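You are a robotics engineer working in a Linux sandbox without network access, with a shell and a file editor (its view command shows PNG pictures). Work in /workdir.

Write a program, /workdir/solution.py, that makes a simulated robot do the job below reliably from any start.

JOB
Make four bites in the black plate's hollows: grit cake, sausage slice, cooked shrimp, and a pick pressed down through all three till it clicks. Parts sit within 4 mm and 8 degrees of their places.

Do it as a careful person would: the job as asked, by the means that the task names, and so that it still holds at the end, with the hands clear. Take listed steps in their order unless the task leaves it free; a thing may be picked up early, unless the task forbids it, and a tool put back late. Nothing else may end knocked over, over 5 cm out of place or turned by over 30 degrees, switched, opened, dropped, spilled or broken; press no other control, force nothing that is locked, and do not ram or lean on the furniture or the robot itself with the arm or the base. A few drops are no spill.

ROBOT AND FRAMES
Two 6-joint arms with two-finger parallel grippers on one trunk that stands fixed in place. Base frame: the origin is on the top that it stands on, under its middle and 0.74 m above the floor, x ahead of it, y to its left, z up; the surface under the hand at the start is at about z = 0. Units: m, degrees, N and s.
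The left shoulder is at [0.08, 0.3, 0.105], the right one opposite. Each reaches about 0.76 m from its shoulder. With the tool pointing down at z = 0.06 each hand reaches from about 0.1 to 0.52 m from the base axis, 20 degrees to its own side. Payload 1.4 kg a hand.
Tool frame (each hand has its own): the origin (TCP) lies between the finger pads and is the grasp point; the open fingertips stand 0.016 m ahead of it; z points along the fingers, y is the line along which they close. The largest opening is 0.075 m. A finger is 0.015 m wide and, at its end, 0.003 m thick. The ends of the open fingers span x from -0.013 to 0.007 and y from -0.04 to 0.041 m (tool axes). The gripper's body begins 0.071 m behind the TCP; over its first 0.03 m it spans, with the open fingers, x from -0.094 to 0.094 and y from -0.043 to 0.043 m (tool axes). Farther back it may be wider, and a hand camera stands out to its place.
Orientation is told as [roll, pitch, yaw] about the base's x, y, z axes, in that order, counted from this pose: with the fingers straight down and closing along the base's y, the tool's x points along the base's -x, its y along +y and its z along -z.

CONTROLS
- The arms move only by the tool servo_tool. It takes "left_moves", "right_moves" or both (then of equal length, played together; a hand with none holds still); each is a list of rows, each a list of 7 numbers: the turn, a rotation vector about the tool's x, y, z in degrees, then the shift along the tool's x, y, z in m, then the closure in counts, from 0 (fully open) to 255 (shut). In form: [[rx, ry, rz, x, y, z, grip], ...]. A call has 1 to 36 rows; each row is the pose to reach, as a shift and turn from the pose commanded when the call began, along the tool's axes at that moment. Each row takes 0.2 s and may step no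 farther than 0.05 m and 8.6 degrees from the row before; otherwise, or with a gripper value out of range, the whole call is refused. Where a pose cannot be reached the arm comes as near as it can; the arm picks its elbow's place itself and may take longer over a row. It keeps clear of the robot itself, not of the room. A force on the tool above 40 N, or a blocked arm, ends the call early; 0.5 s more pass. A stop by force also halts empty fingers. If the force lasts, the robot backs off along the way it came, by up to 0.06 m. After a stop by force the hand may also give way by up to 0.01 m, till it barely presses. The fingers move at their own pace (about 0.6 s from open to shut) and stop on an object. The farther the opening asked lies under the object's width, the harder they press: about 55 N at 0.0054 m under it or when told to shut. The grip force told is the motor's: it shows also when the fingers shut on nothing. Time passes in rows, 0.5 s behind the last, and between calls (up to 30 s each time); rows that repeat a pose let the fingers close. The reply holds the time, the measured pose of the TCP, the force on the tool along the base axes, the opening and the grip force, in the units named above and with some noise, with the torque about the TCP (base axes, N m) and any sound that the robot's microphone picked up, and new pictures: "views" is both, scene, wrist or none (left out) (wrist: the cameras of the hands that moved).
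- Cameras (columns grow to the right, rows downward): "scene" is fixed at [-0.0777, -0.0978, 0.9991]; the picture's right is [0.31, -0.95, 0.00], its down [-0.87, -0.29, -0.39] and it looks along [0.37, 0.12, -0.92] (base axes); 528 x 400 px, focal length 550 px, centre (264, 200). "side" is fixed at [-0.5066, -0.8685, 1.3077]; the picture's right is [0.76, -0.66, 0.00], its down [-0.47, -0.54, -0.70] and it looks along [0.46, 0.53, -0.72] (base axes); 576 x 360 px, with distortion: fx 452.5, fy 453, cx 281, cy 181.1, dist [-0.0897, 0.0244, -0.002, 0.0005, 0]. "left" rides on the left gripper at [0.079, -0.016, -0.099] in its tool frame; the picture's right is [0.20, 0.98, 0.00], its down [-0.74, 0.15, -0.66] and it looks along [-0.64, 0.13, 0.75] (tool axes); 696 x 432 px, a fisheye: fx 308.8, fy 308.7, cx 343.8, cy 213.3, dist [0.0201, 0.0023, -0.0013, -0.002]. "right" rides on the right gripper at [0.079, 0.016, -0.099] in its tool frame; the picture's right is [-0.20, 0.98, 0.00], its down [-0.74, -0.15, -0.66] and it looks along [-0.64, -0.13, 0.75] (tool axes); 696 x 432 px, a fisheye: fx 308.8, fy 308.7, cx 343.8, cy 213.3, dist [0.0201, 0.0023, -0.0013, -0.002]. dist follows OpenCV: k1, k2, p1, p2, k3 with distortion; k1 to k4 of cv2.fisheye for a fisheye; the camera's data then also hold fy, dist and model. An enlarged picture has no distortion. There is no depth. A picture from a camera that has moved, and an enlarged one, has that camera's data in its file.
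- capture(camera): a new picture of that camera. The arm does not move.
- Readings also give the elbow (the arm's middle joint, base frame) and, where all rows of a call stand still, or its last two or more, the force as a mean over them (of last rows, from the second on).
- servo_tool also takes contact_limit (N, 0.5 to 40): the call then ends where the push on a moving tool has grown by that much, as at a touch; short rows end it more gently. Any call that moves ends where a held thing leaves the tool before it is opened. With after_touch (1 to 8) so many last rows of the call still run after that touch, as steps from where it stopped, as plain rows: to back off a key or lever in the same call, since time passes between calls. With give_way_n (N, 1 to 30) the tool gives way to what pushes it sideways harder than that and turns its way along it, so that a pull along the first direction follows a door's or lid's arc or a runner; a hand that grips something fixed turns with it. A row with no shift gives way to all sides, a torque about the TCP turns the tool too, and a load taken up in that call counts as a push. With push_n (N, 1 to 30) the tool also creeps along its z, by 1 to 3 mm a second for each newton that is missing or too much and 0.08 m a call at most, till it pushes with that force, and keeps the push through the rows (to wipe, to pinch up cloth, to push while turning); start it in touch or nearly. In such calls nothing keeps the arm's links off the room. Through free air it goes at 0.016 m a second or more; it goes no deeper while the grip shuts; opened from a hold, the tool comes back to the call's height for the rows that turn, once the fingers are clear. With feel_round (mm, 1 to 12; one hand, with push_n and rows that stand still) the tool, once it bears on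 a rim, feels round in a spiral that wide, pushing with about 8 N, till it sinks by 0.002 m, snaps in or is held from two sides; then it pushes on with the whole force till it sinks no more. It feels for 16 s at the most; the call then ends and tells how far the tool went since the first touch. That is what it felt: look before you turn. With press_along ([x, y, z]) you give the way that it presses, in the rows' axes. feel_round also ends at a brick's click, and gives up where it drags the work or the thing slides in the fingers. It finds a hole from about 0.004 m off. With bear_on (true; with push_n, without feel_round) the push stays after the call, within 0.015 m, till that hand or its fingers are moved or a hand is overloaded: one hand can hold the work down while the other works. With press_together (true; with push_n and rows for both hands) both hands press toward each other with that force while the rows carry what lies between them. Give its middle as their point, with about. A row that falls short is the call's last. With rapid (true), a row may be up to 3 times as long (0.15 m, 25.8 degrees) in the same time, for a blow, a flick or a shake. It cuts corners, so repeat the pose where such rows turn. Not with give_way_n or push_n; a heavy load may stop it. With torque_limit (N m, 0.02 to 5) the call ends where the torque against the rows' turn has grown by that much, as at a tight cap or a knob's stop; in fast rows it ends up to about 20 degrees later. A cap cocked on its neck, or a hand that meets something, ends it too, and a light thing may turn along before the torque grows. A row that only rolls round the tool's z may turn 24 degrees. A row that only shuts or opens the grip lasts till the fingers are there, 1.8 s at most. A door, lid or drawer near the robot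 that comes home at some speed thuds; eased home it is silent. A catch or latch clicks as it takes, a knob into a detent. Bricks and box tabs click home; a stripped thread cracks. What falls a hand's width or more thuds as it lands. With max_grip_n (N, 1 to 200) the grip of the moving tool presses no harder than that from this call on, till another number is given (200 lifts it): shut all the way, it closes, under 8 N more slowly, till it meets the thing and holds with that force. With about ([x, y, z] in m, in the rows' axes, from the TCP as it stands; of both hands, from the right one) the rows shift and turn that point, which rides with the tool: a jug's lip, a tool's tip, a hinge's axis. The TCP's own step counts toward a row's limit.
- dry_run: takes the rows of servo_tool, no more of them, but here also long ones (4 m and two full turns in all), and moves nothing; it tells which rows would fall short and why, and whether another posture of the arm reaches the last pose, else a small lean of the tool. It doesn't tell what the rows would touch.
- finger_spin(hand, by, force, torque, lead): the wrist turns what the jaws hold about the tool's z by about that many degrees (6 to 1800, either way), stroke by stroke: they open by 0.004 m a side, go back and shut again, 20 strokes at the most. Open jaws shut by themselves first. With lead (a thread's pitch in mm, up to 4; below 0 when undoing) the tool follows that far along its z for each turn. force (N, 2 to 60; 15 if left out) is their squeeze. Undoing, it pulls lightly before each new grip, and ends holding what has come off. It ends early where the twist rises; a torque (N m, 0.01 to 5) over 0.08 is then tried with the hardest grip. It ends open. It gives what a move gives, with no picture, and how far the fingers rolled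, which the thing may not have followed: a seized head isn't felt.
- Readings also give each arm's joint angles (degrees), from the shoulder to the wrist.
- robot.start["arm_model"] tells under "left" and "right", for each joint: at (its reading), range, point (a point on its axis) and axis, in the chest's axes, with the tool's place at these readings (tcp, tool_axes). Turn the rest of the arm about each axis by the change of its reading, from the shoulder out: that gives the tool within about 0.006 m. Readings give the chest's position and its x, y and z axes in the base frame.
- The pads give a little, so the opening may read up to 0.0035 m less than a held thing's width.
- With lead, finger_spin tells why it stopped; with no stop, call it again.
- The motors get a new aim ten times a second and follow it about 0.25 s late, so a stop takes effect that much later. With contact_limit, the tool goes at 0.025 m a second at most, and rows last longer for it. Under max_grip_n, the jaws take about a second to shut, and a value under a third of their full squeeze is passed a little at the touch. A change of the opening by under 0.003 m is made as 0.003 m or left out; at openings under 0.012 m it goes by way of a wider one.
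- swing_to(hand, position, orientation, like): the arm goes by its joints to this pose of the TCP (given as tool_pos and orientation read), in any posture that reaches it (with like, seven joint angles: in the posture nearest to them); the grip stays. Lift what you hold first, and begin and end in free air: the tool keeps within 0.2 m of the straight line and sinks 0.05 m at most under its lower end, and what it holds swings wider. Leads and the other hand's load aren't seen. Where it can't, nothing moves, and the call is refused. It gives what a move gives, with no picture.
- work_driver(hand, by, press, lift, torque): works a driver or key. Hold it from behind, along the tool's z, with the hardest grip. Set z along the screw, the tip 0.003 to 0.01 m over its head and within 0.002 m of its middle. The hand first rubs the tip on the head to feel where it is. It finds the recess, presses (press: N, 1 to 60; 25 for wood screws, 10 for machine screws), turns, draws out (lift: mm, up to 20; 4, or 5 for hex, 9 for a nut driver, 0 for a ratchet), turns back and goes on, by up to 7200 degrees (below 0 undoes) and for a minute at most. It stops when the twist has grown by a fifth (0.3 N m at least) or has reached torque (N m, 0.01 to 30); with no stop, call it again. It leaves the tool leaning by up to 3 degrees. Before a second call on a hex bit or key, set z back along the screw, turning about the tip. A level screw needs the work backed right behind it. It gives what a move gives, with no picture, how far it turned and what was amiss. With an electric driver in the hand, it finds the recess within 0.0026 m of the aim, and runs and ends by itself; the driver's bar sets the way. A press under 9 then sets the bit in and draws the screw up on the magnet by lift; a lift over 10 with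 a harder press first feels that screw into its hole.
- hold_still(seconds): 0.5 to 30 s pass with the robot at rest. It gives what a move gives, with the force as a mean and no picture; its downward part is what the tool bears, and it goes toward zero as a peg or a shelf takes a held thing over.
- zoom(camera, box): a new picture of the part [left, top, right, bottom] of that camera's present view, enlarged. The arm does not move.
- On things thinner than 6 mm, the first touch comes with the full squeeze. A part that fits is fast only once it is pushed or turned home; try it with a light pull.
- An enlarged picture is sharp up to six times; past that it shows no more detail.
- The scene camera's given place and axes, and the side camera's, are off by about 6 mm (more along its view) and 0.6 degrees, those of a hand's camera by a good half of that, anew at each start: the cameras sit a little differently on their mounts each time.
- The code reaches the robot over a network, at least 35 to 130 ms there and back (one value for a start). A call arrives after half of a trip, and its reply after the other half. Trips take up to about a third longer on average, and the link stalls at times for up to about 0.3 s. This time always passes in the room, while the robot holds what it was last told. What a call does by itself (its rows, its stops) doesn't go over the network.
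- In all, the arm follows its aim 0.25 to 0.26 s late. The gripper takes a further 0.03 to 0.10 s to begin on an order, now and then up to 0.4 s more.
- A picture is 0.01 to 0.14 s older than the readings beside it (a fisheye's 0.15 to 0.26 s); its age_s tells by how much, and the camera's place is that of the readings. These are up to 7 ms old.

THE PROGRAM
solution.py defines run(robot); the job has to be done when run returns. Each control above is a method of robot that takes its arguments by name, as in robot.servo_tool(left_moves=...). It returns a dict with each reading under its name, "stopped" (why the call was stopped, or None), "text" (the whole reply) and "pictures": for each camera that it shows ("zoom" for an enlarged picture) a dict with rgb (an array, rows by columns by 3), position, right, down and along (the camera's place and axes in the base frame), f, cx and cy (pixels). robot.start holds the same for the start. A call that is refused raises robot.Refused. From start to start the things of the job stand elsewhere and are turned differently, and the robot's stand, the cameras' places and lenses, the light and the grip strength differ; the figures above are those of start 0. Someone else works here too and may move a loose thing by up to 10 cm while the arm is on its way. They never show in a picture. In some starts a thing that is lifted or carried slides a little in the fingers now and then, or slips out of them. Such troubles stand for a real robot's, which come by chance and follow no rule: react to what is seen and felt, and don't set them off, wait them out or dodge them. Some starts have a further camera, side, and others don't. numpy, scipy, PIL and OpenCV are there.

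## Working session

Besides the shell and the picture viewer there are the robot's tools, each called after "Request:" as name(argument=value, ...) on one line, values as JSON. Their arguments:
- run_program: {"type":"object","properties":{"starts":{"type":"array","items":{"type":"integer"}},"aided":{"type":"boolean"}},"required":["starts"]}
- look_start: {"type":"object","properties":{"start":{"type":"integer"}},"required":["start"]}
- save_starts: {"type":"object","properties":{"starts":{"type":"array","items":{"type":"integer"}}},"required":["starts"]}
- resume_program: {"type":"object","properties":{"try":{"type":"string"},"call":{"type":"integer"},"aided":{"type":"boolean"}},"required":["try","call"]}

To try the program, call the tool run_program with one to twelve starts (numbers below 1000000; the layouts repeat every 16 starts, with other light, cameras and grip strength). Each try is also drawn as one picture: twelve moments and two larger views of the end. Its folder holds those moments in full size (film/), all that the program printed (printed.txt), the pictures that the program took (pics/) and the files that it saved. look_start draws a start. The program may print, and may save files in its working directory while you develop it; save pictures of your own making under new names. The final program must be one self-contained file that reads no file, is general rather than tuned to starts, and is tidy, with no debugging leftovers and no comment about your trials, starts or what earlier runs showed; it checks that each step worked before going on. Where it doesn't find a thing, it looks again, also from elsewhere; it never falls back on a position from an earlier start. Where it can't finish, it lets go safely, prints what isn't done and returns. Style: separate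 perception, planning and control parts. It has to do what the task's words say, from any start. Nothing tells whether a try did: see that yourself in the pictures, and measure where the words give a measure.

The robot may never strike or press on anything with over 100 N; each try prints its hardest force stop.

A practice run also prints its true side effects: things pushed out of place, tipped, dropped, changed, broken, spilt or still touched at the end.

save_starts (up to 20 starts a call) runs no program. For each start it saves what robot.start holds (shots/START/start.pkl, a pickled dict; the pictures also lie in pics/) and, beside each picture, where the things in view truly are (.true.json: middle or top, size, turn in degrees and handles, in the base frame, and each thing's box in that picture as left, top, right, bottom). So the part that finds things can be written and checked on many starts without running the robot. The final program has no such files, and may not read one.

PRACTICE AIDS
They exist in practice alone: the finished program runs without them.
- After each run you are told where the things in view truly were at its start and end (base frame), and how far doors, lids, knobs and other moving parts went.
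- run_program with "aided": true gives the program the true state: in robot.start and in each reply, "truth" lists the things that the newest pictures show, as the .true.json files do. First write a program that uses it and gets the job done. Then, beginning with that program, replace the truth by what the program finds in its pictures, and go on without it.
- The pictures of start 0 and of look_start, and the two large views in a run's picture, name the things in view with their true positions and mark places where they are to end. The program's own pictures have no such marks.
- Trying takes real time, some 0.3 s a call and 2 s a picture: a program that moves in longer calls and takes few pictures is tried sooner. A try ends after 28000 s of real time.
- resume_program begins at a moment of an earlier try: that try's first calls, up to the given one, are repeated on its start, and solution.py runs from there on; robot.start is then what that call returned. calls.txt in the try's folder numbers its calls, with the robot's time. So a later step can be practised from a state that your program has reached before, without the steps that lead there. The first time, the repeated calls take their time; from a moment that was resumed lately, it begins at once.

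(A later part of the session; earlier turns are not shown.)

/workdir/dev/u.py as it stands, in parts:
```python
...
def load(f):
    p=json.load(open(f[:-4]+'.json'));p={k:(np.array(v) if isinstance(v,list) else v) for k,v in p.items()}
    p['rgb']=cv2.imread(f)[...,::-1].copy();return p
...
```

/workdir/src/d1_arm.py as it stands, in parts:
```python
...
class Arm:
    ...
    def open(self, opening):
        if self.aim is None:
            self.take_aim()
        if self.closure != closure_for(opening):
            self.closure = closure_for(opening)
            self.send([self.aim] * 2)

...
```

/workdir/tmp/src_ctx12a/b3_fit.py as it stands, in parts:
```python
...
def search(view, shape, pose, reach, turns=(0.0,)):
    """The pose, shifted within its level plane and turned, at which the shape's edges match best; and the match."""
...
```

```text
truly, at the end (base frame, m): long stoneware plate middle [0.323, 0.121, 0.006], turned -87.0 degrees; grit cake middle [0.32, 0.159, 0.017], turned -140.0 degrees; sausage slice middle [0.316, 0.238, 0.032], turned -149.0 degrees; cooked shrimp middle [0.317, 0.237, 0.044], turned 32.0 degrees; grit cake middle [0.317, 0.237, 0.017], turned 150.0 degrees; sausage slice middle [0.321, 0.159, 0.032], turned -138.0 degrees; cooked shrimp middle [0.326, 0.08, 0.044], turned 31.0 degrees; grit cake middle [0.326, 0.081, 0.017], turned 23.0 degrees; sausage slice middle [0.326, 0.08, 0.032], turned -67.0 degrees; cooked shrimp middle [0.327, 0.001, 0.044], turned 32.0 degrees; grit cake middle [0.327, 0.002, 0.017], turned 64.0 degrees; sausage slice middle [0.327, 0.002, 0.032], turned -106.0 degrees; cooked shrimp middle [0.321, 0.157, 0.044], turned 34.0 degrees; bamboo pick middle [0.326, 0.081, 0.05], turned -71.0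 degrees; bamboo pick middle [0.327, 0.002, 0.05], turned -19.0 degrees; biscuit middle [0.133, -0.51, 0.012], turned -90.0 degrees
 2 (left hand): the held thing left the tool; the commanded pose is now the measured one
  !! 150 174.2 servo_tool [] stopped in row 1 (left hand): the held thing left the tool; the commanded pose is now the measured one
  !! 173 205.5 servo_tool [] stopped in row 1 (left hand): the held thing left the tool; the commanded pose is now the measured one
  !! 177 211.4 servo_tool [] stopped in row 2 (left hand): the held thing left the tool; the commanded pose is now the measured one
  !! 201 244.1 servo_tool [] stopped in row 1 (left hand): the held thing left the tool; the commanded pose is now the measured one
Setback: a sausage slice is no longer where it was.
  !! 260 298.9 servo_tool [] stopped in row 2 (left hand): the held thing left the tool; the commanded pose is now the measured one
  !! 270 309.7 servo_tool [] stopped in row 2 (left hand): the held thing left the tool; the commanded pose is now the measured one
Setback: the fingers did not close on a sausage slice.
  !! 333 369.2 servo_tool [] stopped in row 2 (left hand): the held thing left the tool; the commanded pose is now the measured one
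  !! 373 430.8 servo_tool ['heard: snap'] None
Setback: a sausage slice is no longer where it was.
  !! 667 653.6 servo_tool [] stopped in row 5 (right hand): the held thing left the tool; the commanded pose is now the measured one
Setback: the right arm stopped: stopped in row 5 (right hand): the held thing left the tool; the commanded pose is now the measured one.
  !! 715 702.3 servo_tool [] stopped in row 2 (right hand): the held thing left the tool; the commanded pose is now the measured one
  !! 770 779.4 servo_tool [] stopped in row 2 (left hand): the held thing left the tool; the commanded pose is now the measured one
  !! 791 805.6 servo_tool [] stopped in row 2 (left hand): the held thing left the tool; the commanded pose is now the measured one
Setback: the sausage slice of bite 2 is not to be seen.
  !! 1014 985.7 servo_tool [] stopped in row 2 (left hand): the held thing left the tool; the commanded pose is now the measured one
  !! 1039 1026.5 servo_tool [] stopped in row 2 (right hand): the held thing left the tool; the commanded pose is now the measured one
Setback: a shrimp is no longer where it was.
  !! 1213 1276.3 servo_tool ['heard: snap'] None
  !! 1245 1325.4 servo_tool ['heard: snap'] None
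  !! 1275 1371.6 servo_tool ['heard: snap'] None
Bite 1: done.
Bite 2: done.
Bite 3: done.
Bite 4: done.
calls 1287 clock 1386.0 real 2272 cpu 178

start 23: the program ran to its end; ended at 1483 s after 1096 calls; force stops 0; side effects: bite shrimp3 broken; picture: runs/052_start23/film.png
truly, at the start (base frame, m): long stoneware plate middle [0.322, 0.063, 0.006], turned -89.0 degrees; grit cake middle [0.151, -0.035, 0.01], turned -152.0 degrees; sausage slice middle [0.528, 0.365, 0.005], turned 17.0 degrees; cooked shrimp middle [0.481, 0.205, 0.011], turned -81.0 degrees; grit cake middle [0.306, 0.277, 0.01], turned 116.0 degrees; sausage slice middle [0.196, 0.311, 0.005], turned 53.0 degrees; cooked shrimp middle [0.48, 0.127, 0.011], turned 9.0 degrees; grit cake middle [0.341, 0.39, 0.01], turned -118.0 degrees; sausage slice middle [0.42, -0.279, 0.005], turned -79.0 degrees; cooked shrimp middle [0.479, 0.05, 0.011], turned 124.0 degrees; grit cake middle [0.19, 0.057, 0.01], turned 135.0 degrees; sausage slice middle [0.233, -0.092, 0.005], turned -77.0 degrees; cooked shrimp middle [0.476, -0.028, 0.011], turned -161.0 degrees; bamboo pick middle [0.36, -0.173, 0.044], turned -104.0 degrees; bamboo pick middle [0.405, -0.185, 0.044], turned -104.0 degrees; bamboo pick middle [0.449, -0.196, 0.044], turned -104.0 degrees
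truly, at the end (base frame, m): long stoneware plate middle [0.322, 0.063, 0.006], turned -89.0 degrees; grit cake middle [0.323, 0.024, 0.017], turned -169.0 degrees; sausage slice middle [0.323, 0.023, 0.032], turned -39.0 degrees; cooked shrimp middle [0.323, 0.024, 0.044], turned 30.0 degrees; grit cake middle [0.321, 0.101, 0.017], turned 86.0 degrees; sausage slice middle [0.321, 0.18, 0.032], turned 78.0 degrees; cooked shrimp middle [0.322, 0.18, 0.044], turned 30.0 degrees; grit cake middle [0.321, 0.18, 0.017], turned -164.0 degrees; sausage slice middle [0.324, -0.054, 0.032], turned -36.0 degrees; cooked shrimp middle [0.322, 0.101, 0.044], turned 30.0 degrees; grit cake middle [0.323, -0.052, 0.017], turned 111.0 degrees; sausage slice middle [0.322, 0.101, 0.032], turned -48.0 degrees; cooked shrimp middle [0.156, -0.273, 0.007], turned 158.0 degrees; bamboo pick middle [0.321, 0.18, 0.05], turned -70.0 degrees; bamboo pick middle [0.405, -0.187, 0.044], turned -104.0 degrees; bamboo pick middle [0.449, -0.196, 0.044], turned -104.0 degrees
  !! 83 119.1 servo_tool [] stopped in row 1 (right hand): the held thing left the tool; the commanded pose is now the measured one
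  !! 112 158.9 servo_tool [] stopped in row 2 (right hand): the held thing left the tool; the commanded pose is now the measured one
  !! 140 202.6 servo_tool [] stopped in row 2 (left hand): the held thing left the tool; the commanded pose is now the measured one
  !! 163 234.5 servo_tool [] stopped in row 2 (left hand): the held thing left the tool; the commanded pose is now the measured one
  !! 252 364.7 servo_tool ['heard: snap'] None
  !! 265 385.3 servo_tool [] stopped in row 2 (left hand): the held thing left the tool; the commanded pose is now the measured one
  !! 288 416.6 servo_tool [] stopped in row 1 (left hand): the held thing left the tool; the commanded pose is now the measured one
  !! 313 455.9 servo_tool [] stopped in row 2 (right hand): the held thing left the tool; the commanded pose is now the measured one
  !! 342 495.2 servo_tool [] stopped in row 2 (right hand): the held thing left the tool; the commanded pose is now the measured one
  !! 372 542.9 servo_tool [] stopped in row 2 (left hand): the held thing left the tool; the commanded pose is now the measured one
  !! 397 583.5 servo_tool [] stopped in row 2 (left hand): the held thing left the tool; the commanded pose is now the measured one
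  !! 424 630.8 servo_tool [] stopped in row 2 (right hand): the held thing left the tool; the commanded pose is now the measured one
  !! 434 642.1 servo_tool [] stopped in row 2 (right hand): the held thing left the tool; the commanded pose is now the measured one
Setback: a shrimp is no longer where it was.
Setback: a shrimp is no longer where it was.
Setback: a shrimp is no longer where it was.
Setback: a shrimp is no longer where it was.
Setback: a shrimp is no longer where it was.
Setback: a shrimp is no longer where it was.
Setback: a shrimp is no longer where it was.
Setback: a shrimp lies out of reach.
Bite 1: done.
Bite 2: not done, it lacks: pick.
Bite 3: not done, it lacks: pick.
Bite 4: not done, it lacks: shrimp, pick.
calls 1096 clock 1482.5 real 2109 cpu 294

start 24: the program ran to its end; ended at 950 s after 716 calls; force stops 0; side effects: bite sausage2 broken; bite shrimp2 broken; picture: runs/052_start24/film.png
truly, at the start (base frame, m): long stoneware plate middle [0.27, 0.046, 0.006], turned -91.0 degrees; grit cake middle [0.179, 0.139, 0.01], turned -91.0 degrees; sausage slice middle [0.107, 0.18, 0.005], turned -83.0 degrees; cooked shrimp middle [0.414, 0.187, 0.011], turned -76.0 degrees; grit cake middle [0.385, 0.37, 0.01], turned -55.0 degrees; sausage slice middle [0.53, 0.321, 0.005], turned -72.0 degrees; cooked shrimp middle [0.42, 0.109, 0.011], turned 14.0 degrees; grit cake middle [0.308, 0.275, 0.01], turned 75.0 degrees; sausage slice middle [0.322, -0.314, 0.005], turned -175.0 degrees; cooked shrimp middle [0.424, 0.033, 0.011], turned 129.0 degrees; grit cake middle [0.222, 0.263, 0.01], turned 120.0 degrees; sausage slice middle [0.11, 0.059, 0.005], turned 126.0 degrees; cooked shrimp middle [0.428,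 -0.046, 0.011], turned -156.0 degrees; bamboo pick middle [0.272, -0.162, 0.044], turned -99.0 degrees; bamboo pick middle [0.317, -0.169, 0.044], turned -99.0 degrees; bamboo pick middle [0.362, -0.176, 0.044], turned -99.0 degrees
truly, at the end (base frame, m): long stoneware plate middle [0.27, 0.046, 0.006], turned -91.0 degrees; grit cake middle [0.271, 0.083, 0.017], turned -123.0 degrees; sausage slice middle [0.272, 0.083, 0.032], turned -96.0 degrees; cooked shrimp middle [0.273, 0.082, 0.044], turned 28.0 degrees; grit cake middle [0.267, -0.072, 0.017], turned -138.0 degrees; sausage slice middle [0.266, -0.072, 0.032], turned 153.0 degrees; cooked shrimp middle [0.274, 0.163, 0.044], turned 28.0 degrees; grit cake middle [0.274, 0.164, 0.017], turned 47.0 degrees; sausage slice middle [0.27, 0.005, 0.032], turned -124.0 degrees; cooked shrimp middle [0.266, -0.074, 0.044], turned 28.0 degrees; grit cake middle [0.27, 0.006, 0.017], turned 43.0 degrees; sausage slice middle [0.274, 0.164, 0.032], turned 111.0 degrees; cooked shrimp middle [0.271, 0.006, 0.044], turned 28.0 degrees; bamboo pick middle [0.274, 0.164, 0.05], turned -61.0 degrees; bamboo pick middle [0.27, 0.006, 0.05], turned -69.0 degrees; bamboo pick middle [0.267, -0.072, 0.05], turned -72.0 degrees
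  !! 140 148.4 servo_tool [] stopped in row 2 (left hand): the held thing left the tool; the commanded pose is now the measured one
  !! 162 177.1 servo_tool [] stopped in row 1 (left hand): the held thing left the tool; the commanded pose is now the measured one
  !! 184 206.5 servo_tool [] stopped in row 2 (left hand): the held thing left the tool; the commanded pose is now the measured one
  !! 208 242.0 servo_tool [] stopped in row 2 (left hand): the held thing left the tool; the commanded pose is now the measured one
  !! 232 273.8 servo_tool [] stopped in row 2 (left hand): the held thing left the tool; the commanded pose is now the measured one
  !! 296 366.4 servo_tool ['heard: snap'] None
  !! 393 521.1 servo_tool [] stopped in row 2 (left hand): the held thing left the tool; the commanded pose is now the measured one
  !! 416 556.9 servo_tool [] stopped in row 2 (left hand): the held thing left the tool; the commanded pose is now the measured one
  !! 426 568.1 servo_tool [] stopped in row 2 (left hand): the held thing left the tool; the commanded pose is now the measured one
Setback: a shrimp is no longer where it was.
  !! 589 756.7 servo_tool [] stopped in row 2 (left hand): the held thing left the tool; the commanded pose is now the measured one
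  !! 650 852.7 servo_tool ['heard: snap'] None
  !! 678 894.1 servo_tool ['heard: snap'] None
  !! 704 932.4 servo_tool ['heard: snap'] None
Bite 1: done.
Bite 2: done.
Bite 3: done.
Bite 4: done.
calls 716 clock 946.9 real 1509 cpu 91

start 25: the program ran to its end; ended at 890 s after 633 calls; force stops 0; side effects: bite shrimp3 broken; picture: runs/052_start25/film.png
truly, at the start (base frame, m): long stoneware plate middle [0.315, 0.142, 0.006], turned -93.0 degrees; grit cake middle [0.268, 0.388, 0.01], turned 85.0 degrees; sausage slice middle [0.413, 0.363, 0.005], turned -118.0 degrees; cooked shrimp middle [0.429, 0.212, 0.011], turned -76.0 degrees; grit cake middle [0.319, 0.482, 0.01], turned -4.0 degrees; sausage slice middle [0.602, 0.391, 0.005], turned 36.0 degrees; cooked shrimp middle [0.435, 0.134, 0.011], turned 14.0 degrees; grit cake middle [0.129, 0.176, 0.01], turned 35.0 degrees; sausage slice middle [0.214, 0.035, 0.005], turned 49.0 degrees; cooked shrimp middle [0.44, 0.058, 0.011], turned 129.0 degrees; grit cake middle [0.214, 0.483, 0.01], turned 110.0 degrees; sausage slice middle [0.458, -0.263, 0.005], turned -138.0 degrees; cooked shrimp middle [0.444, -0.021, 0.011], turned -156.0 degrees; bamboo pick middle [0.266, -0.138, 0.044], turned -81.0 degrees; bamboo pick middle [0.311, -0.131, 0.044], turned -81.0 degrees; bamboo pick middle [0.357, -0.124, 0.044], turned -81.0 degrees
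truly, at the end (base frame, m): long stoneware plate middle [0.315, 0.142, 0.006], turned -93.0 degrees; grit cake middle [0.313, 0.104, 0.017], turned 100.0 degrees; sausage slice middle [0.316, 0.183, 0.032], turned -140.0 degrees; cooked shrimp middle [0.32, 0.259, 0.044], turned 26.0 degrees; grit cake middle [0.316, 0.183, 0.017], turned -1.0 degrees; sausage slice middle [0.32, 0.26, 0.032], turned 167.0 degrees; cooked shrimp middle [0.313, 0.104, 0.044], turned 27.0 degrees; grit cake middle [0.32, 0.26, 0.017], turned -4.0 degrees; sausage slice middle [0.313, 0.105, 0.032], turned 71.0 degrees; cooked shrimp middle [0.308, 0.021, 0.044], turned 25.0 degrees; grit cake middle [0.31, 0.023, 0.017], turned -64.0 degrees; sausage slice middle [0.31, 0.023, 0.032], turned -98.0 degrees; cooked shrimp middle [0.316, 0.181, 0.044], turned 28.0 degrees; bamboo pick middle [0.316, 0.183, 0.05], turned -43.0 degrees; bamboo pick middle [0.32, 0.26, 0.05], turned -6.0 degrees; bamboo pick middle [0.313, 0.104, 0.05], turned -19.0 degrees
Setback: a grit cake is no longer where it was.
  !! 105 121.3 servo_tool [] stopped in row 1 (left hand): the held thing left the tool; the commanded pose is now the measured one
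  !! 129 157.1 servo_tool [] stopped in row 2 (left hand): the held thing left the tool; the commanded pose is now the measured one
  !! 150 184.7 servo_tool [] stopped in row 2 (left hand): the held thing left the tool; the commanded pose is now the measured one
  !! 171 211.0 servo_tool [] stopped in row 2 (left hand): the held thing left the tool; the commanded pose is now the measured one
  !! 195 248.4 servo_tool [] stopped in row 2 (left hand): the held thing left the tool; the commanded pose is now the measured one
  !! 225 307.8 servo_tool [] stopped in row 2 (right hand): the held thing left the tool; the commanded pose is now the measured one
  !! 262 370.1 servo_tool [] stopped in row 2 (left hand): the held thing left the tool; the commanded pose is now the measured one
  !! 298 422.0 servo_tool ['heard: snap'] None
  !! 314 444.0 servo_tool [] stopped in row 2 (left hand): the held thing left the tool; the commanded pose is now the measured one
  !! 422 598.9 servo_tool [] stopped in row 2 (left hand): the held thing left the tool; the commanded pose is now the measured one
  !! 454 638.9 servo_tool [] stopped in row 2 (left hand): the held thing left the tool; the commanded pose is now the measured one
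  !! 516 719.1 servo_tool [] stopped in row 2 (left hand): the held thing left the tool; the commanded pose is now the measured one
  !! 552 771.2 servo_tool ['heard: snap'] None
  !! 583 819.3 servo_tool ['heard: snap'] None
  !! 621 874.0 servo_tool ['heard: snap'] None
Bite 1: done.
Bite 2: done.
Bite 3: done.
Bite 4: done.
calls 633 clock 887.9 real 1444 cpu 42

start 30: the program ran to its end; ended at 770 s after 520 calls; force stops 0; side effects: none; picture: runs/052_start30/film.png
truly, at the start (base frame, m): long stoneware plate middle [0.333, 0.044, 0.006], turned -89.0 degrees; grit cake middle [0.072, 0.133, 0.01], turned 27.0 degrees; sausage slice middle [0.564, 0.268, 0.005], turned -180.0 degrees; cooked shrimp middle [0.472, 0.151, 0.011], turned -81.0 degrees; grit cake middle [0.47, 0.261, 0.01], turned 6.0 degrees; sausage slice middle [0.392, 0.323, 0.005], turned -116.0 degrees; cooked shrimp middle [0.472, 0.073, 0.011], turned 9.0 degrees; grit cake middle [0.2, 0.104, 0.01], turned 173.0 degrees; sausage slice middle [0.057, -0.119, 0.005], turned 37.0 degrees; cooked shrimp middle [0.47, -0.004, 0.011], turned 124.0 degrees; grit cake middle [0.288, 0.294, 0.01], turned -16.0 degrees; sausage slice middle [0.37, -0.352, 0.005], turned 8.0 degrees; cooked shrimp middle [0.467, -0.082, 0.011], turned -161.0 degrees; bamboo pick middle [0.252, -0.161, 0.044], turned -98.0 degrees; bamboo pick middle [0.298, -0.168, 0.044], turned -98.0 degrees; bamboo pick middle [0.343, -0.175, 0.044], turned -98.0 degrees
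truly, at the end (base frame, m): long stoneware plate middle [0.333, 0.044, 0.006], turned -89.0 degrees; grit cake middle [0.334, 0.083, 0.017], turned 25.0 degrees; sausage slice middle [0.334, 0.082, 0.032], turned -168.0 degrees; cooked shrimp middle [0.334, 0.082, 0.044], turned 30.0 degrees; grit cake middle [0.331, 0.16, 0.017], turned -13.0 degrees; sausage slice middle [0.332, 0.16, 0.032], turned -146.0 degrees; cooked shrimp middle [0.33, 0.16, 0.044], turned 29.0 degrees; grit cake middle [0.333, -0.074, 0.017], turned 147.0 degrees; sausage slice middle [0.332, -0.074, 0.032], turned 76.0 degrees; cooked shrimp middle [0.331, -0.073, 0.044], turned 29.0 degrees; grit cake middle [0.333, 0.005, 0.017], turned -65.0 degrees; sausage slice middle [0.333, 0.005, 0.032], turned 68.0 degrees; cooked shrimp middle [0.334, 0.004, 0.044], turned 29.0 degrees; bamboo pick middle [0.331, 0.16, 0.05], turned -64.0 degrees; bamboo pick middle [0.333, 0.005, 0.05], turned -81.0 degrees; bamboo pick middle [0.334, 0.083, 0.05], turned -74.0 degrees
  !! 83 113.8 servo_tool [] stopped in row 2 (left hand): the held thing left the tool; the commanded pose is now the measured one
  !! 107 148.4 servo_tool [] stopped in row 2 (left hand): the held thing left the tool; the commanded pose is now the measured one
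  !! 158 227.0 servo_tool [] stopped in row 2 (right hand): the held thing left the tool; the commanded pose is now the measured one
  !! 209 303.3 servo_tool [] stopped in row 2 (left hand): the held thing left the tool; the commanded pose is now the measured one
  !! 247 359.0 servo_tool ['heard: snap'] None
  !! 282 408.3 servo_tool [] stopped in row 2 (left hand): the held thing left the tool; the commanded pose is now the measured one
  !! 309 447.5 servo_tool [] stopped in row 2 (right hand): the held thing left the tool; the commanded pose is now the measured one
  !! 336 486.2 servo_tool [] stopped in row 2 (right hand): the held thing left the tool; the commanded pose is now the measured one
  !! 386 566.1 servo_tool [] stopped in row 2 (left hand): the held thing left the tool; the commanded pose is now the measured one
  !! 411 606.3 servo_tool [] stopped in row 2 (right hand): the held thing left the tool; the commanded pose is now the measured one
  !! 448 664.1 servo_tool ['heard: snap'] None
  !! 479 710.9 servo_tool ['heard: snap'] None
  !! 508 753.4 servo_tool ['heard: snap'] None
Bite 1: done.
Bite 2: done.
Bite 3: done.
Bite 4: done.
calls 520 clock 767.1 real 1164 cpu 34

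start 32: the program ran to its end; ended at 805 s after 554 calls; force stops 0; side effects: bite cake1 broken; bite shrimp1 broken; bite shrimp3 broken; picture: runs/052_start32/film.png
truly, at the start (base frame, m): long stoneware plate middle [0.274, 0.011, 0.006], turned -92.0 degrees; grit cake middle [0.212, 0.391, 0.01], turned 170.0 degrees; sausage slice middle [0.097, 0.176, 0.005], turned -150.0 degrees; cooked shrimp middle [0.407, 0.193, 0.011], turned -83.0 degrees; grit cake middle [0.114, 0.072, 0.01], turned 99.0 degrees; sausage slice middle [0.378, 0.432, 0.005], turned -38.0 degrees; cooked shrimp middle [0.404, 0.115, 0.011], turned 7.0 degrees; grit cake middle [0.249, 0.272, 0.01], turned -54.0 degrees; sausage slice middle [0.161, -0.103, 0.005], turned -109.0 degrees; cooked shrimp middle [0.399, 0.039, 0.011], turned 122.0 degrees; grit cake middle [-0.003, 0.154, 0.01], turned -169.0 degrees; sausage slice middle [0.157, -0.295, 0.005], turned -13.0 degrees; cooked shrimp middle [0.393, -0.04, 0.011], turned -163.0 degrees; bamboo pick middle [0.245, -0.213, 0.044], turned -123.0 degrees; bamboo pick middle [0.283, -0.238, 0.044], turned -123.0 degrees; bamboo pick middle [0.322, -0.263, 0.044], turned -123.0 degrees
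truly, at the end (base frame, m): long stoneware plate middle [0.274, 0.011, 0.006], turned -92.0 degrees; grit cake middle [0.275, 0.048, 0.017], turned 121.0 degrees; sausage slice middle [0.279, 0.126, 0.032], turned 131.0 degrees; cooked shrimp middle [0.278, 0.127, 0.044], turned 26.0 degrees; grit cake middle [0.271, -0.03, 0.017], turned 82.0 degrees; sausage slice middle [0.27, -0.029, 0.032], turned -127.0 degrees; cooked shrimp middle [0.271, -0.03, 0.044], turned 27.0 degrees; grit cake middle [0.28, 0.126, 0.017], turned -98.0 degrees; sausage slice middle [0.269, -0.106, 0.032], turned -164.0 degrees; cooked shrimp middle [0.269, -0.106, 0.044], turned 26.0 degrees; grit cake middle [0.269, -0.107, 0.017], turned -79.0 degrees; sausage slice middle [0.275, 0.048, 0.032], turned -6.0 degrees; cooked shrimp middle [0.275, 0.049, 0.044], turned 25.0 degrees; bamboo pick middle [0.275, 0.048, 0.05], turned -115.0 degrees; bamboo pick middle [0.271, -0.03, 0.05], turned -123.0 degrees; bamboo pick middle [0.269, -0.107, 0.05], turned -88.0 degrees
  !! 94 122.6 servo_tool [] stopped in row 2 (left hand): the held thing left the tool; the commanded pose is now the measured one
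  !! 116 150.3 servo_tool [] stopped in row 2 (left hand): the held thing left the tool; the commanded pose is now the measured one
  !! 120 153.9 servo_tool [] stopped in row 2 (left hand): the held thing left the tool; the commanded pose is now the measured one
  !! 173 234.2 servo_tool [] stopped in row 2 (left hand): the held thing left the tool; the commanded pose is now the measured one
  !! 199 267.1 servo_tool [] stopped in row 2 (left hand): the held thing left the tool; the commanded pose is now the measured one
  !! 225 305.5 servo_tool [] stopped in row 2 (left hand): the held thing left the tool; the commanded pose is now the measured one
  !! 276 385.7 servo_tool ['heard: snap'] None
  !! 393 569.3 servo_tool [] stopped in row 2 (right hand): the held thing left the tool; the commanded pose is now the measured one
  !! 403 579.4 servo_tool [] stopped in row 2 (right hand): the held thing left the tool; the commanded pose is now the measured one
  !! 431 629.4 servo_tool [] stopped in row 2 (left hand): the held thing left the tool; the commanded pose is now the measured one
  !! 441 639.4 servo_tool [] stopped in row 2 (left hand): the held thing left the tool; the commanded pose is now the measured one
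  !! 485 707.1 servo_tool ['heard: snap'] None
  !! 511 742.9 servo_tool ['heard: snap'] None
  !! 542 788.7 servo_tool ['heard: snap'] None
Bite 1: done.
Bite 2: done.
Bite 3: done.
Bite 4: done.
calls 554 clock 802.8 real 1315 cpu 38

start 35: the program ran to its end; ended at 962 s after 628 calls; force stops 0; side effects: bite sausage1 broken; bite shrimp3 broken; picture: runs/052_start35/film.png
truly, at the start (base frame, m): long stoneware plate middle [0.197, 0.023, 0.006], turned -87.0 degrees; grit cake middle [0.339, 0.359, 0.01], turned 1.0 degrees; sausage slice middle [0.496, 0.322, 0.005], turned 147.0 degrees; cooked shrimp middle [0.329, 0.157, 0.011], turned -72.0 degrees; grit cake middle [0.189, 0.343, 0.01], turned -121.0 degrees; sausage slice middle [0.187, 0.238, 0.005], turned -35.0 degrees; cooked shrimp middle [0.341, 0.08, 0.011], turned 18.0 degrees; grit cake middle [0.068, 0.135, 0.01], turned -108.0 degrees; sausage slice middle [0.086, 0.049, 0.005], turned -150.0 degrees; cooked shrimp middle [0.35, 0.004, 0.011], turned 133.0 degrees; grit cake middle [0.317, 0.462, 0.01], turned 35.0 degrees; sausage slice middle [0.007, -0.095, 0.005], turned 85.0 degrees; cooked shrimp middle [0.36, -0.074, 0.011], turned -152.0 degrees; bamboo pick middle [0.229, -0.247, 0.044], turned -68.0 degrees; bamboo pick middle [0.272, -0.229, 0.044], turned -68.0 degrees; bamboo pick middle [0.315, -0.212, 0.044], turned -68.0 degrees
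truly, at the end (base frame, m): long stoneware plate middle [0.197, 0.023, 0.006], turned -87.0 degrees; grit cake middle [0.19, 0.138, 0.017], turned -67.0 degrees; sausage slice middle [0.195, 0.063, 0.032], turned 24.0 degrees; cooked shrimp middle [0.2, -0.019, 0.044], turned 32.0 degrees; grit cake middle [0.195, 0.063, 0.017], turned 111.0 degrees; sausage slice middle [0.191, 0.139, 0.032], turned -14.0 degrees; cooked shrimp middle [0.191, 0.139, 0.044], turned 32.0 degrees; grit cake middle [0.204, -0.096, 0.017], turned -135.0 degrees; sausage slice middle [0.205, -0.096, 0.032], turned -87.0 degrees; cooked shrimp middle [0.206, -0.097, 0.044], turned 32.0 degrees; grit cake middle [0.198, -0.017, 0.017], turned 3.0 degrees; sausage slice middle [0.198, -0.018, 0.032], turned -18.0 degrees; cooked shrimp middle [0.196, 0.062, 0.044], turned 32.0 degrees; bamboo pick middle [0.195, 0.063, 0.05], turned 51.0 degrees; bamboo pick middle [0.198, -0.017, 0.05], turned -20.0 degrees; bamboo pick middle [0.19, 0.138, 0.05], turned -18.0 degrees
  !! 103 142.6 servo_tool [] stopped in row 1 (left hand): the held thing left the tool; the commanded pose is now the measured one
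  !! 150 210.6 servo_tool [] stopped in row 1 (left hand): the held thing left the tool; the commanded pose is now the measured one
  !! 199 286.2 servo_tool [] stopped in row 2 (left hand): the held thing left the tool; the commanded pose is now the measured one
  !! 279 408.3 servo_tool ['heard: snap'] None
  !! 293 433.1 servo_tool [] stopped in row 2 (right hand): the held thing left the tool; the commanded pose is now the measured one
  !! 327 490.9 servo_tool [] stopped in row 2 (left hand): the held thing left the tool; the commanded pose is now the measured one
  !! 380 573.4 servo_tool [] stopped in row 2 (right hand): the held thing left the tool; the commanded pose is now the measured one
  !! 384 577.5 servo_tool [] stopped in row 2 (right hand): the held thing left the tool; the commanded pose is now the measured one
  !! 433 649.2 servo_tool [] stopped in row 2 (right hand): the held thing left the tool; the commanded pose is now the measured one
  !! 469 708.6 servo_tool [] stopped in row 2 (left hand): the held thing left the tool; the commanded pose is now the measured one
  !! 522 798.7 servo_tool ['heard: snap'] None
  !! 548 835.0 servo_tool ['heard: snap'] None
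  !! 616 944.9 servo_tool ['heard: snap'] None
Bite 1: done.
Bite 2: done.
Bite 3: done.
Bite 4: done.
calls 628 clock 959.4 real 1491 cpu 43
```

```bash
cd /workdir && cat > tmp/grips3.py <<'EOF'
import sys,re,glob
for kind in sys.argv[2:]:
    print('==',kind)
    for f in sorted(glob.glob(f'runs/{sys.argv[1]}_*/trace.txt')):
        out=[];cur=None
        for l in open(f):
            if ' MOVE ' in l: cur=l.split()[3]==kind;arm='L' if ' left ' in l else 'R';first=True
            if cur and ' shut ' in l:
                m=re.search(r'shut ([\d.]+) ([-\d.]+) N asked ([\d.]+)',l);out.append(('| '+arm if first else '')+'%.1f>%.1f/%s'%(float(m[3])*1e3,float(m[1])*1e3,m[2])+'!'*('stop' in l));first=False
            if cur and ' held ' in l and 'grip' in l: out.append('h'+re.search(r'grip ([\d.]+)',l)[1])
            if cur and 'left the tool' in l: out.append('SLIP')
        print(f.split('/')[1][9:],' '.join(out))
EOF
python tmp/grips3.py 052 shrimp sausage | cut -c1-520; grep -h "take aim" runs/052_*/trace.txt | shuf -n 8
```

```text
== shrimp
10 | L38.9>39.4/2.7 h1.9 h2.5 | L38.9>39.0/3.9! h4.0 SLIP 35.4>35.4/0.1 | L38.9>39.0/3.1! h3.5 h3.5
12 | L38.9>38.4/5.5! h5.6 h5.3 | L38.9>39.1/3.9 h4.3 h4.2 | L38.9>38.4/5.6! h5.4 h5.1 | L38.9>39.0/3.1! h2.9 h2.9 | L38.9>38.5/0.1! 37.4>37.6/0.1 35.8>35.8/1.1 34.7>33.8/6.4! h6.4 h6.3
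20 | R38.9>38.1/6.0! h6.0 h5.8 | R38.9>38.1/5.4! h5.5 h5.7 | R38.9>38.1/5.8! h6.0 h6.0 | R38.9>37.7/6.5! h5.9 h5.6
22 | L38.9>38.3/5.9! h6.4 h5.3 | L38.9>38.3/5.8! h5.5 h5.7 h5.1 | L38.9>38.0/5.4 h5.2 h5.9 | L38.9>38.3/5.8! h6.1 h5.8 | R38.9>38.9/0.2! 37.4>37.0/0.1 35.8>34.7/5.8 h5.6 h6.3 | L38.9>39.3/0.1 37.3>37.3/0.1 35.8>34.7/5.3 h4.7 h5.4
23 | L38.9>39.1/3.1 h3.4 h2.9 | L38.9>38.4/5.4! h5.8 h6.0 | L38.9>38.4/5.3! h5.3 h5.6 | R38.9>38.4/0.1! 37.4>37.4/0.0 35.8>35.5/0.6 34.4>33.4/6.1! h6.3 h6.2
24 | L38.9>39.2/3.5 h3.6 h3.5 | L38.9>38.3/5.8! h5.6 h5.4 | L38.9>38.5/0.1! 37.3>37.4/0.0 35.7>35.4/0.3 34.3>33.0/5.3! h5.4 h5.3 | L38.9>38.1/5.5! h5.7 h5.5 | R38.9>39.2/3.4 h3.5 h3.1
25 | R38.9>38.9/0.1! 37.3>37.0/0.1 35.8>36.0/0.7 34.5>34.6/2.8 h3.2 h3.1 | L38.9>38.4/4.6! h4.4 h5.0 | L38.9>39.1/3.3 h3.4 h3.7 | L38.9>39.1/0.1 37.3>37.2/0.1 35.8>36.0/0.4 34.4>34.6/2.1! h2.7 h2.5 | L38.9>38.6/0.1 37.3>37.7/0.1 35.8>35.8/0.7 34.5>33.6/4.9! h4.6 h5.0 | L38.9>38.4/0.1 37.3>37.4/0.3 35.9>35.8/0.6 34.6>35.0/2.1 h1.3 h1.3 | L38.9>37.9/5.7! h5.5 h5.6
30 | L38.9>38.2/6.4! h6.1 h5.9 | R38.9>39.3/2.9 h2.8 h3.0 | L38.9>39.0/3.7! h3.6 h3.6 | R38.9>37.9/5.9! h5.5 h6.0
32 | L38.9>38.5/5.9! h6.0 h6.2 | R38.9>39.2/3.4 h3.4 h3.6 | R38.9>38.9/0.1! 37.4>37.8/0.1 35.8>36.0/1.4 34.9>34.6/7.3! h7.1 h6.8 | L38.9>38.9/0.1! 37.3>37.8/0.2 35.8>36.0/1.2 34.8>34.2/6.1! h7.2 h6.8
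35 | L38.9>39.2/3.5 h3.7 h3.0 | R38.9>39.2/3.4 h2.7 h3.2 | R38.9>38.9/0.2! 37.4>37.8/0.0 35.8>35.8/0.4 34.4>33.6/6.2 h5.9 h6.2 | L38.9>38.4/6.0! h5.6 h5.7
36 | R38.9>38.9/4.0! h3.6 h3.9 | R38.9>38.1/6.7! h6.0 h6.4 | R38.9>38.1/6.1! h5.6 h6.0 | R38.9>38.1/5.4! h5.5 h5.5
4 | R38.9>38.1/5.5! h5.9 h5.3 | R38.9>38.1/5.3! h5.6 h5.3 | R38.9>38.1/5.8! h6.1 h6.2 | R38.9>37.7/4.8! h5.2 h5.4
== sausage
10 | L40.1>40.3/2.0 39.5>39.8/2.9 h3.1 h3.0 | L40.1>40.2/2.0 39.6>39.8/3.0! h3.0 h3.0 | L40.1>40.2/2.1 39.6>39.8/3.0! SLIP h2.7 SLIP h3.6 SLIP h2.7 | R40.1>40.4/0.1 38.8>38.9/2.2! 38.4>38.5/3.7 h3.5 h2.9 | L40.1>40.3/2.4 39.7>39.8/3.5 h3.4 h3.1 SLIP 36.4>37.0/8.1 SLIP 33.5>33.5/0.1 | L40.1>39.5/0.1 38.8>38.4/0.1 37.5>37.3/0.0 36.1>36.4/0.9 h1.0 h1.1
12 | L40.1>39.9/0.6 39.0>39.3/2.3! 38.6>38.9/3.0 h3.3 h3.4 | L40.1>40.4/3.8 h3.8 h4.3 | R40.1>39.4/7.0! h7.3 h7.3 | R40.1>40.4/0.1 38.8>39.1/4.0 h3.0 h3.7
20 | R40.1>40.1/4.2 h4.0 h4.6 | R40.1>40.5/3.8 h3.8 h3.6 | R40.1>39.4/6.5! h6.8 h6.8 | R40.1>39.8/1.1 39.2>39.1/2.6! h3.3 h3.1 | R40.1>40.5/0.9 39.1>38.4/7.3! h7.1 h6.5
22 | L40.1>40.3/0.1! 38.8>39.3/0.1 37.4>37.3/0.6 36.3>36.3/0.0! | L40.1>38.9/6.6 h6.4 h6.4 | L40.1>39.9/0.6 39.0>39.3/0.1 37.6>37.3/0.0 36.3>36.3/1.1 h0.9 h0.9 | R40.1>40.3/0.1 38.8>38.6/0.8 37.8>38.0/2.1 37.3>37.6/3.2 h2.5 h2.9 | R40.1>40.3/3.7 SLIP h3.2 | R40.1>39.3/6.0! h5.9 h5.9 | L40.1>40.3/0.2 38.8>37.6/6.0 h5.7 h5.4 | L40.1>39.6/0.1 38.8>38.9/1.5 38.1>37.3/6.8! h5.8 h6.4
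23 | L40.1>40.3/1.6 39.4>39.7/2.9 h3.6 h2.9 | L40.1>40.1/2.6! h2.3 h2.8 | L40.1>39.1/5.8! h6.2 h6.4 | R40.1>40.1/3.8! h3.7 h3.8 | R40.1>40.1/0.1 38.8>39.0/0.1 37.5>37.4/2.0! 37.0>36.3/6.4 h6.2 h6.1
24 | L40.1>39.6/0.6 39.0>39.2/1.8! 38.4>38.5/2.6 h3.1 h2.3 | L40.1>40.0/0.2 38.8>37.6/5.5 h5.9 h5.3 | L40.1>40.3/2.7 h2.7 h2.6 | R40.1>40.0/0.1 38.8>39.2/0.0 37.4>37.2/1.0 36.5>36.5/1.7 h1.9 h1.3
25 | L40.1>39.4/6.2! h5.6 h5.9 | L40.1>39.8/0.9 39.1>39.4/1.9! 38.5>38.9/3.0 h3.1 h2.9 | L40.1>40.6/3.0 h3.3 h3.0 | R40.1>39.8/1.0 39.1>39.4/2.7 h2.7 h2.2
30 | L40.1>40.4/3.2 h2.7 h2.1 | L40.1>40.4/3.3 h2.9 h3.2 | L40.1>39.3/5.9! h6.0 h6.6 | R40.1>39.4/6.4! h6.8 h6.4 | R40.1>40.4/0.1 38.8>38.9/2.8! h3.1 h2.9
32 | L40.1>38.9/6.2! h5.8 h6.6 | R40.1>40.3/2.7 h3.2 h3.4 | L40.1>40.3/4.1 h4.4 h4.3 | R40.1>38.5/5.8 h5.9 h5.9
35 | L40.1>39.8/0.0! 38.7>38.6/0.1 37.4>36.4/4.9 h5.1 h5.6 | R40.1>40.0/1.7! 39.4>39.5/2.5 h2.6 h2.5 | L40.1>39.2/5.2! h5.2 h5.2 | L40.1>38.9/6.0 h5.8 h5.6 | R40.1>39.8/1.2 39.2>39.2/1.7! 38.6>38.6/2.5! h3.4 h2.7
36 | R40.1>40.2/3.3 h3.2 SLIP h2.9 | L40.1>40.5/0.1 38.8>38.3/0.0 37.4>37.5/0.3 36.3>35.1/6.0 h6.2 h6.3 | L40.1>40.2/0.1 38.8>39.2/0.1 37.4>37.5/1.0 36.5>35.4/6.2! h5.7 h6.3 h6.0 | R40.1>40.2/0.1 38.8>39.2/0.1 37.5>37.5/2.4! h2.4 h2.1 | R40.1>39.4/6.3! h6.8 h6.6 | R40.1>40.2/3.0! h3.1 h2.8 | R40.1>40.2/0.2 38.8>38.9/0.0 37.5>35.9/6.2 h5.8 h5.1 | R40.1>40.0/0.6 39.0>39.4/1.1 38.1>37.8/6.1! h6.1 h5.9 | R40.1>39.4/0.0! 38.7>38.6/0.0 37.4>35.6/2.8 h2.5 h2.2 h3.3 | L40.1>39.4/0.1 38.8>38.6/0.8 37.8>38.1/1.9 37.2>37.5/3.
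4 | R40.1>40.1/3.5 h3.1 h3.3 | R40.1>40.1/3.6 h3.7 h3.5 | R40.1>38.8/5.4! h5.6 h6.2 | R40.1>39.8/1.0 39.1>39.1/1.7 38.5>38.8/3.8! h3.5 SLIP h3.1 SLIP h3.2 SLIP SLIP SLIP h2.8 | R40.1>39.8/1.1 39.2>39.1/2.5! h2.0 h1.3
426 633   take aim [-0.9 1.0 -0.0 -0.0 -0.0 0.2]
435 651   take aim [-0.9 0.8 -0.3 -0.1 0.0 0.2]
428 570   take aim [-0.5 -0.4 -0.0 -0.0 0.0 -0.1]
399 502   take aim [-0.8 0.7 0.2 -0.1 -0.1 0.2]
107 155   take aim [-0.0 0.0 -0.0 0.0 -0.0 -0.1]
576 791   take aim [0.7 2.0 0.3 -0.0 0.0 0.2]
209 305   take aim [-0.3 0.8 -0.1 -0.0 -0.0 0.1]
1041 1028   take aim [-0.4 0.6 0.0 -0.0 -0.1 0.1]
```

```bash
cd /workdir && for s in 32 35 25; do echo "== $s"; grep -A12 "MOVE shrimp" runs/052_start$s/trace.txt | grep "MOVE\|settle\|shut\|held" | cut -c1-135 | awk '/MOVE/{h=0} /held/{h++} h<2'; done; python - <<'EOF'
import pickle
L=pickle.load(open('/workdir/runs/052_start32/log.pkl','rb'))
T=[l for l in L if l.get('truth')]
for l in (T[0],T[-1]):
    for t in l['truth']:
        if 'shrimp' in t['name'] or 'cake' in t['name']: print({k:v for k,v in t.items() if k not in('box','boxes')})
EOF
```

```text
== 32
215 291 MOVE shrimp left [0.416 0.203 0.004] -> 0 cost 0.4 lean 0
222 300   settle [-0.7 0.8 -0.4 0.4 0.2 -0.1] calls 2
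224 304   settle [-0.1 0.6 -0.4 0.3 0.0 0.1] calls 2
226 306   shut 0.0385 5.9 N asked 0.0389 stop
229 309   held shri d(tool) [0.2 0.1 0.0 0.1 0.1 -0.5] sup 0.71 tilt 0.3 grip 6.0 vs true [0.9 -0.2 1.1] tilt 0 yaw 0
357 512 MOVE shrimp right [0.405 0.046 0.004] -> 3 cost 0.4 lean -15
363 523   settle [-0.9 0.7 0.0 -0.1 0.0 0.3] calls 1
365 527   settle [-0.0 0.2 0.8 -0.1 -0.1 0.2] calls 2
367 529   shut 0.0392 3.4 N asked 0.0389 
369 531   held shri d(tool) [-0.2 -0.1 -0.6 -0.2 1.0 -0.5] sup 0.68 tilt 1.2 grip 3.4 vs true [-0.7 -0.0 0.3] tilt 0 yaw 0
380 548 MOVE shrimp right [0.399 -0.032 0.004] -> 1 cost 1.0 lean 0
387 558   settle [0.8 0.6 1.9 0.2 -0.2 -0.0] calls 2
392 568   settle [-0.2 0.5 -0.2 -0.0 -0.2 0.2] calls 5
394 570   shut 0.0389 0.1 N asked 0.0389 stop
398 574   shut 0.0378 0.1 N asked 0.0374 
401 577   shut 0.0360 1.4 N asked 0.0358 
404 580   shut 0.0346 7.3 N asked 0.0349 stop
407 583   held shri d(tool) [-0.8 -0.5 -0.2 -0.1 0.6 -0.0] sup 0.68 tilt 0.5 grip 7.1 vs true [1.1 -1.0 0.5] tilt 1 yaw -0
419 605 MOVE shrimp left [0.411 0.125 0.004] -> 2 cost 0.4 lean -7
429 626   settle [1.2 -0.8 -0.7 0.1 -0.1 -0.1] calls 1
430 628   settle [-0.8 0.4 -0.9 -0.0 0.3 0.2] calls 1
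432 630   shut 0.0389 0.1 N asked 0.0389 stop
436 634   shut 0.0378 0.2 N asked 0.0373 
439 638   shut 0.0360 1.2 N asked 0.0358 
442 640   shut 0.0342 6.1 N asked 0.0348 stop
445 643   held shri d(tool) [-0.0 0.6 -0.6 -0.0 0.7 0.9] sup 0.69 tilt 1.1 grip 7.2 vs true [-0.5 -0.1 0.2] tilt 0 yaw 0
== 35
222 317 MOVE shrimp left [0.344 0.087 0.004] -> 0 cost 0.1 lean -7
228 326   settle [-0.7 1.0 -1.2 0.1 -0.0 -0.1] calls 1
229 328   settle [0.3 -0.6 0.9 0.0 -0.0 -0.3] calls 1
231 330   shut 0.0392 3.5 N asked 0.0389 
233 332   held shri d(tool) [0.1 0.3 0.5 0.0 0.3 -0.1] sup 0.72 tilt 0.8 grip 3.7 vs true [-0.1 1.7 -0.3] tilt 0 yaw -1
401 602 MOVE shrimp right [0.353 0.010 0.004] -> 3 cost 0.1 lean 0
407 610   settle [0.5 0.7 -1.0 -0.2 0.1 0.1] calls 1
409 614   settle [-0.8 -0.2 0.6 -0.2 -0.0 -0.1] calls 2
411 617   shut 0.0392 3.4 N asked 0.0389 
413 619   held shri d(tool) [0.2 0.3 -0.3 0.1 0.6 0.3] sup 0.79 tilt 0.9 grip 2.7 vs true [2.4 -0.4 1.0] tilt 0 yaw -1
425 638 MOVE shrimp right [0.364 -0.068 0.004] -> 1 cost 0.5 lean 0
431 646   settle [-0.4 -0.4 -1.2 -0.1 0.2 -0.2] calls 1
432 648   settle [-0.4 0.8 0.3 0.2 0.0 -0.1] calls 1
434 650   shut 0.0389 0.2 N asked 0.0389 stop
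438 654   shut 0.0378 0.0 N asked 0.0374 
441 657   shut 0.0358 0.4 N asked 0.0358 
444 661   shut 0.0336 6.2 N asked 0.0344 
446 662   held shri d(tool) [0.1 -0.4 0.5 -0.0 -0.2 -0.0] sup 0.66 tilt 0.2 grip 5.9 vs true [2.6 -0.2 0.1] tilt 0 yaw -1
457 683 MOVE shrimp left [0.333 0.164 0.004] -> 2 cost 0.1 lean 0
467 705   settle [-0.6 0.1 -0.8 -0.1 0.3 -0.1] calls 1
468 707   settle [-0.6 0.1 -0.0 0.0 0.2 -0.1] calls 1
470 710   shut 0.0384 6.0 N asked 0.0389 stop
473 712   held shri d(tool) [0.2 0.0 0.3 0.2 0.4 -0.5] sup 0.74 tilt 0.6 grip 5.6 vs true [0.7 0.6 -0.1] tilt 0 yaw -0
582 884 MOVE shrimp left [0.198 0.067 0.037] -> 1 cost 0.4 lean -7
589 898 MOVE pick right [0.223 -0.235 0.005] -> 1 cost 0.3 lean -15
598 915   settle [0.2 0.2 -0.8 -0.0 0.0 -0.0] calls 1
599 917   settle [0.5 0.2 -0.7 -0.3 -0.2 -0.1] calls 1
601 919   shut 0.0126 33.0 N asked 0.0090 
603 921   held pick d(tool) [-6.5 -0.1 1.3 0.6 -5.4 -0.2] sup 0.82 tilt 5.6 grip 32.9 vs true [1.0 1.3 1.9] tilt 5
== 25
212 280 MOVE shrimp right [0.455 -0.016 0.004] -> [0.136 -0.022 0.000] cost 0.3 lean -15
222 303   settle [0.8 0.4 -0.3 0.2 0.0 -0.1] calls 2
224 306   settle [0.8 0.1 -0.0 0.3 0.1 -0.2] calls 2
226 309   shut 0.0389 0.1 N asked 0.0389 stop
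230 313   shut 0.0370 0.1 N asked 0.0373 
233 321   shut 0.0360 0.7 N asked 0.0358 
236 324   shut 0.0346 2.8 N asked 0.0345 
238 326   held shri d(tool) [0.5 -0.6 1.1 0.1 0.5 0.4] sup 0.71 tilt 1.0 grip 3.2 vs true [2.7 1.2 0.5] tilt 1 yaw -2
249 343 MOVE shrimp left [0.440 0.220 0.004] -> 0 cost 0.3 lean 0
258 363   settle [0.3 -0.1 0.1 0.2 0.1 -0.1] calls 1
261 369   settle [-0.6 0.7 -0.3 -0.0 0.1 0.1] calls 3
263 371   shut 0.0384 4.6 N asked 0.0389 stop
266 374   held shri d(tool) [-0.1 0.0 0.2 0.1 0.2 -1.0] sup 0.72 tilt 0.6 grip 4.4 vs true [1.2 0.9 0.6] tilt 0 yaw -0
379 532 MOVE shrimp left [0.444 0.142 0.004] -> 2 cost 0.1 lean -7
388 549   settle [0.5 0.1 -0.1 -0.0 0.0 0.1] calls 1
389 551   settle [-0.1 -0.9 -0.3 -0.1 0.0 -0.2] calls 1
391 553   shut 0.0391 3.3 N asked 0.0389 
393 555   held shri d(tool) [0.1 0.4 0.5 0.1 0.4 -0.2] sup 0.65 tilt 0.9 grip 3.4 vs true [1.0 -0.3 -0.0] tilt 0 yaw -1
404 570 MOVE shrimp left [0.138 -0.024 0.000] -> 1 cost 0.3 lean -7
410 579   settle [0.8 0.7 -0.2 -0.0 0.0 -0.1] calls 1
412 583   settle [0.1 0.4 0.3 -0.1 -0.0 -0.0] calls 2
414 585   shut 0.0391 0.1 N asked 0.0389 
417 589   shut 0.0372 0.1 N asked 0.0373 
420 596   shut 0.0360 0.4 N asked 0.0358 
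423 600   shut 0.0346 2.1 N asked 0.0344 stop
426 603   held shri d(tool) [0.2 0.4 0.6 -0.1 -0.1 -2.9] sup 0.69 tilt 0.7 grip 2.7 vs true [-0.1 -1.4 -0.6] tilt 1 yaw -2
437 620 MOVE shrimp left [0.326 0.186 0.037] -> 1 cost 0.4 lean -15
443 626   settle [-0.7 -0.2 0.7 0.0 0.1 -0.2] calls 1
444 628   settle [0.5 0.5 -0.2 -0.0 -0.1 0.3] calls 1
446 630   shut 0.0386 0.1 N asked 0.0389 
449 634   shut 0.0377 0.1 N asked 0.0373 
452 637   shut 0.0358 0.7 N asked 0.0358 
455 640   shut 0.0336 4.9 N asked 0.0345 stop
458 643   held shri d(tool) [0.3 -0.0 0.3 1.3 0.5 5.3] sup 0.72 tilt 1.0 grip 4.6 vs true [0.7 -0.4 -0.2] tilt 1 yaw 1
471 661 MOVE shrimp left [0.325 0.186 0.037] -> 1 cost 0.4 lean -15
477 667   settle [-0.8 0.1 -1.5 -0.1 0.2 -0.0] calls 1
480 672   settle [0.4 -0.1 0.4 0.1 -0.0 0.1] calls 3
482 675   shut 0.0384 0.1 N asked 0.0389 
485 678   shut 0.0374 0.3 N asked 0.0373 
488 681   shut 0.0358 0.6 N asked 0.0359 
491 684   shut 0.0350 2.1 N asked 0.0346 
493 686   held shri d(tool) [0.2 0.1 0.5 1.3 0.4 5.1] sup 0.73 tilt 0.6 grip 1.3 vs true [-0.1 -0.6 -0.3] tilt 1 yaw 0
502 697 MOVE shrimp left [0.449 0.063 0.004] -> 3 cost 1.0 lean -7
509 706   settle [-1.3 1.1 -0.4 0.1 0.0 0.1] calls 2
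515 718   settle [0.2 -0.3 -0.9 0.0 0.2 0.0] calls 6
517 720   shut 0.0379 5.7 N asked 0.0389 stop
520 723   held shri d(tool) [0.1 -0.3 -0.4 -0.0 1.0 1.2] sup 0.72 tilt 1.0 grip 5.5 vs true [1.4 -1.5 0.3] tilt 0 yaw -1
{'name': 'grit cake', 'centre': [0.212, 0.391, 0.01], 'size': [0.052, 0.052, 0.02], 'yaw': 170.0, 'tilt': 0, 'foot_top_z': [0.0, 0.02]}
{'name': 'cooked shrimp', 'centre': [0.407, 0.193, 0.011], 'size': [0.043, 0.047, 0.015], 'yaw': -83.0, 'tilt': 0, 'foot_top_z': [0.004, 0.019]}
{'name': 'grit cake', 'centre': [0.114, 0.072, 0.01], 'size': [0.052, 0.052, 0.02], 'yaw': 99.0, 'tilt': 0, 'foot_top_z': [0.0, 0.02]}
{'name': 'cooked shrimp', 'centre': [0.404, 0.115, 0.011], 'size': [0.043, 0.047, 0.015], 'yaw': 7.0, 'tilt': 0, 'foot_top_z': [0.004, 0.019]}
{'name': 'grit cake', 'centre': [0.249, 0.272, 0.01], 'size': [0.052, 0.052, 0.02], 'yaw': -54.0, 'tilt': 0, 'foot_top_z': [0.0, 0.02]}
{'name': 'cooked shrimp', 'centre': [0.399, 0.039, 0.011], 'size': [0.043, 0.047, 0.015], 'yaw': 122.0, 'tilt': 0, 'foot_top_z': [0.004, 0.019]}
{'name': 'grit cake', 'centre': [-0.003, 0.154, 0.01], 'size': [0.052, 0.052, 0.02], 'yaw': -169.0, 'tilt': 0, 'foot_top_z': [0.0, 0.02]}
{'name': 'cooked shrimp', 'centre': [0.393, -0.04, 0.011], 'size': [0.043, 0.047, 0.015], 'yaw': -163.0, 'tilt': 0, 'foot_top_z': [0.004, 0.019]}
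{'name': 'grit cake', 'centre': [0.275, 0.048, 0.017], 'size': [0.052, 0.052, 0.02], 'yaw': 121.0, 'tilt': 0, 'foot_top_z': [0.007, 0.027]}
{'name': 'cooked shrimp', 'centre': [0.278, 0.127, 0.044], 'size': [0.043, 0.047, 0.015], 'yaw': 26.0, 'tilt': 0, 'foot_top_z': [0.037, 0.052]}
{'name': 'grit cake', 'centre': [0.271, -0.03, 0.017], 'size': [0.052, 0.052, 0.02], 'yaw': 82.0, 'tilt': 0, 'foot_top_z': [0.007, 0.027]}
{'name': 'cooked shrimp', 'centre': [0.271, -0.03, 0.044], 'size': [0.043, 0.047, 0.015], 'yaw': 27.0, 'tilt': 0, 'foot_top_z': [0.037, 0.052]}
{'name': 'grit cake', 'centre': [0.28, 0.126, 0.017], 'size': [0.052, 0.052, 0.02], 'yaw': -98.0, 'tilt': 0, 'foot_top_z': [0.007, 0.027]}
{'name': 'cooked shrimp', 'centre': [0.269, -0.106, 0.044], 'size': [0.043, 0.047, 0.015], 'yaw': 26.0, 'tilt': 0, 'foot_top_z': [0.037, 0.052]}
{'name': 'grit cake', 'centre': [0.269, -0.107, 0.017], 'size': [0.052, 0.052, 0.02], 'yaw': -79.0, 'tilt': 0, 'foot_top_z': [0.007, 0.027]}
{'name': 'cooked shrimp', 'centre': [0.275, 0.049, 0.044], 'size': [0.043, 0.047, 0.015], 'yaw': 25.0, 'tilt': 0, 'foot_top_z': [0.037, 0.052]}
```

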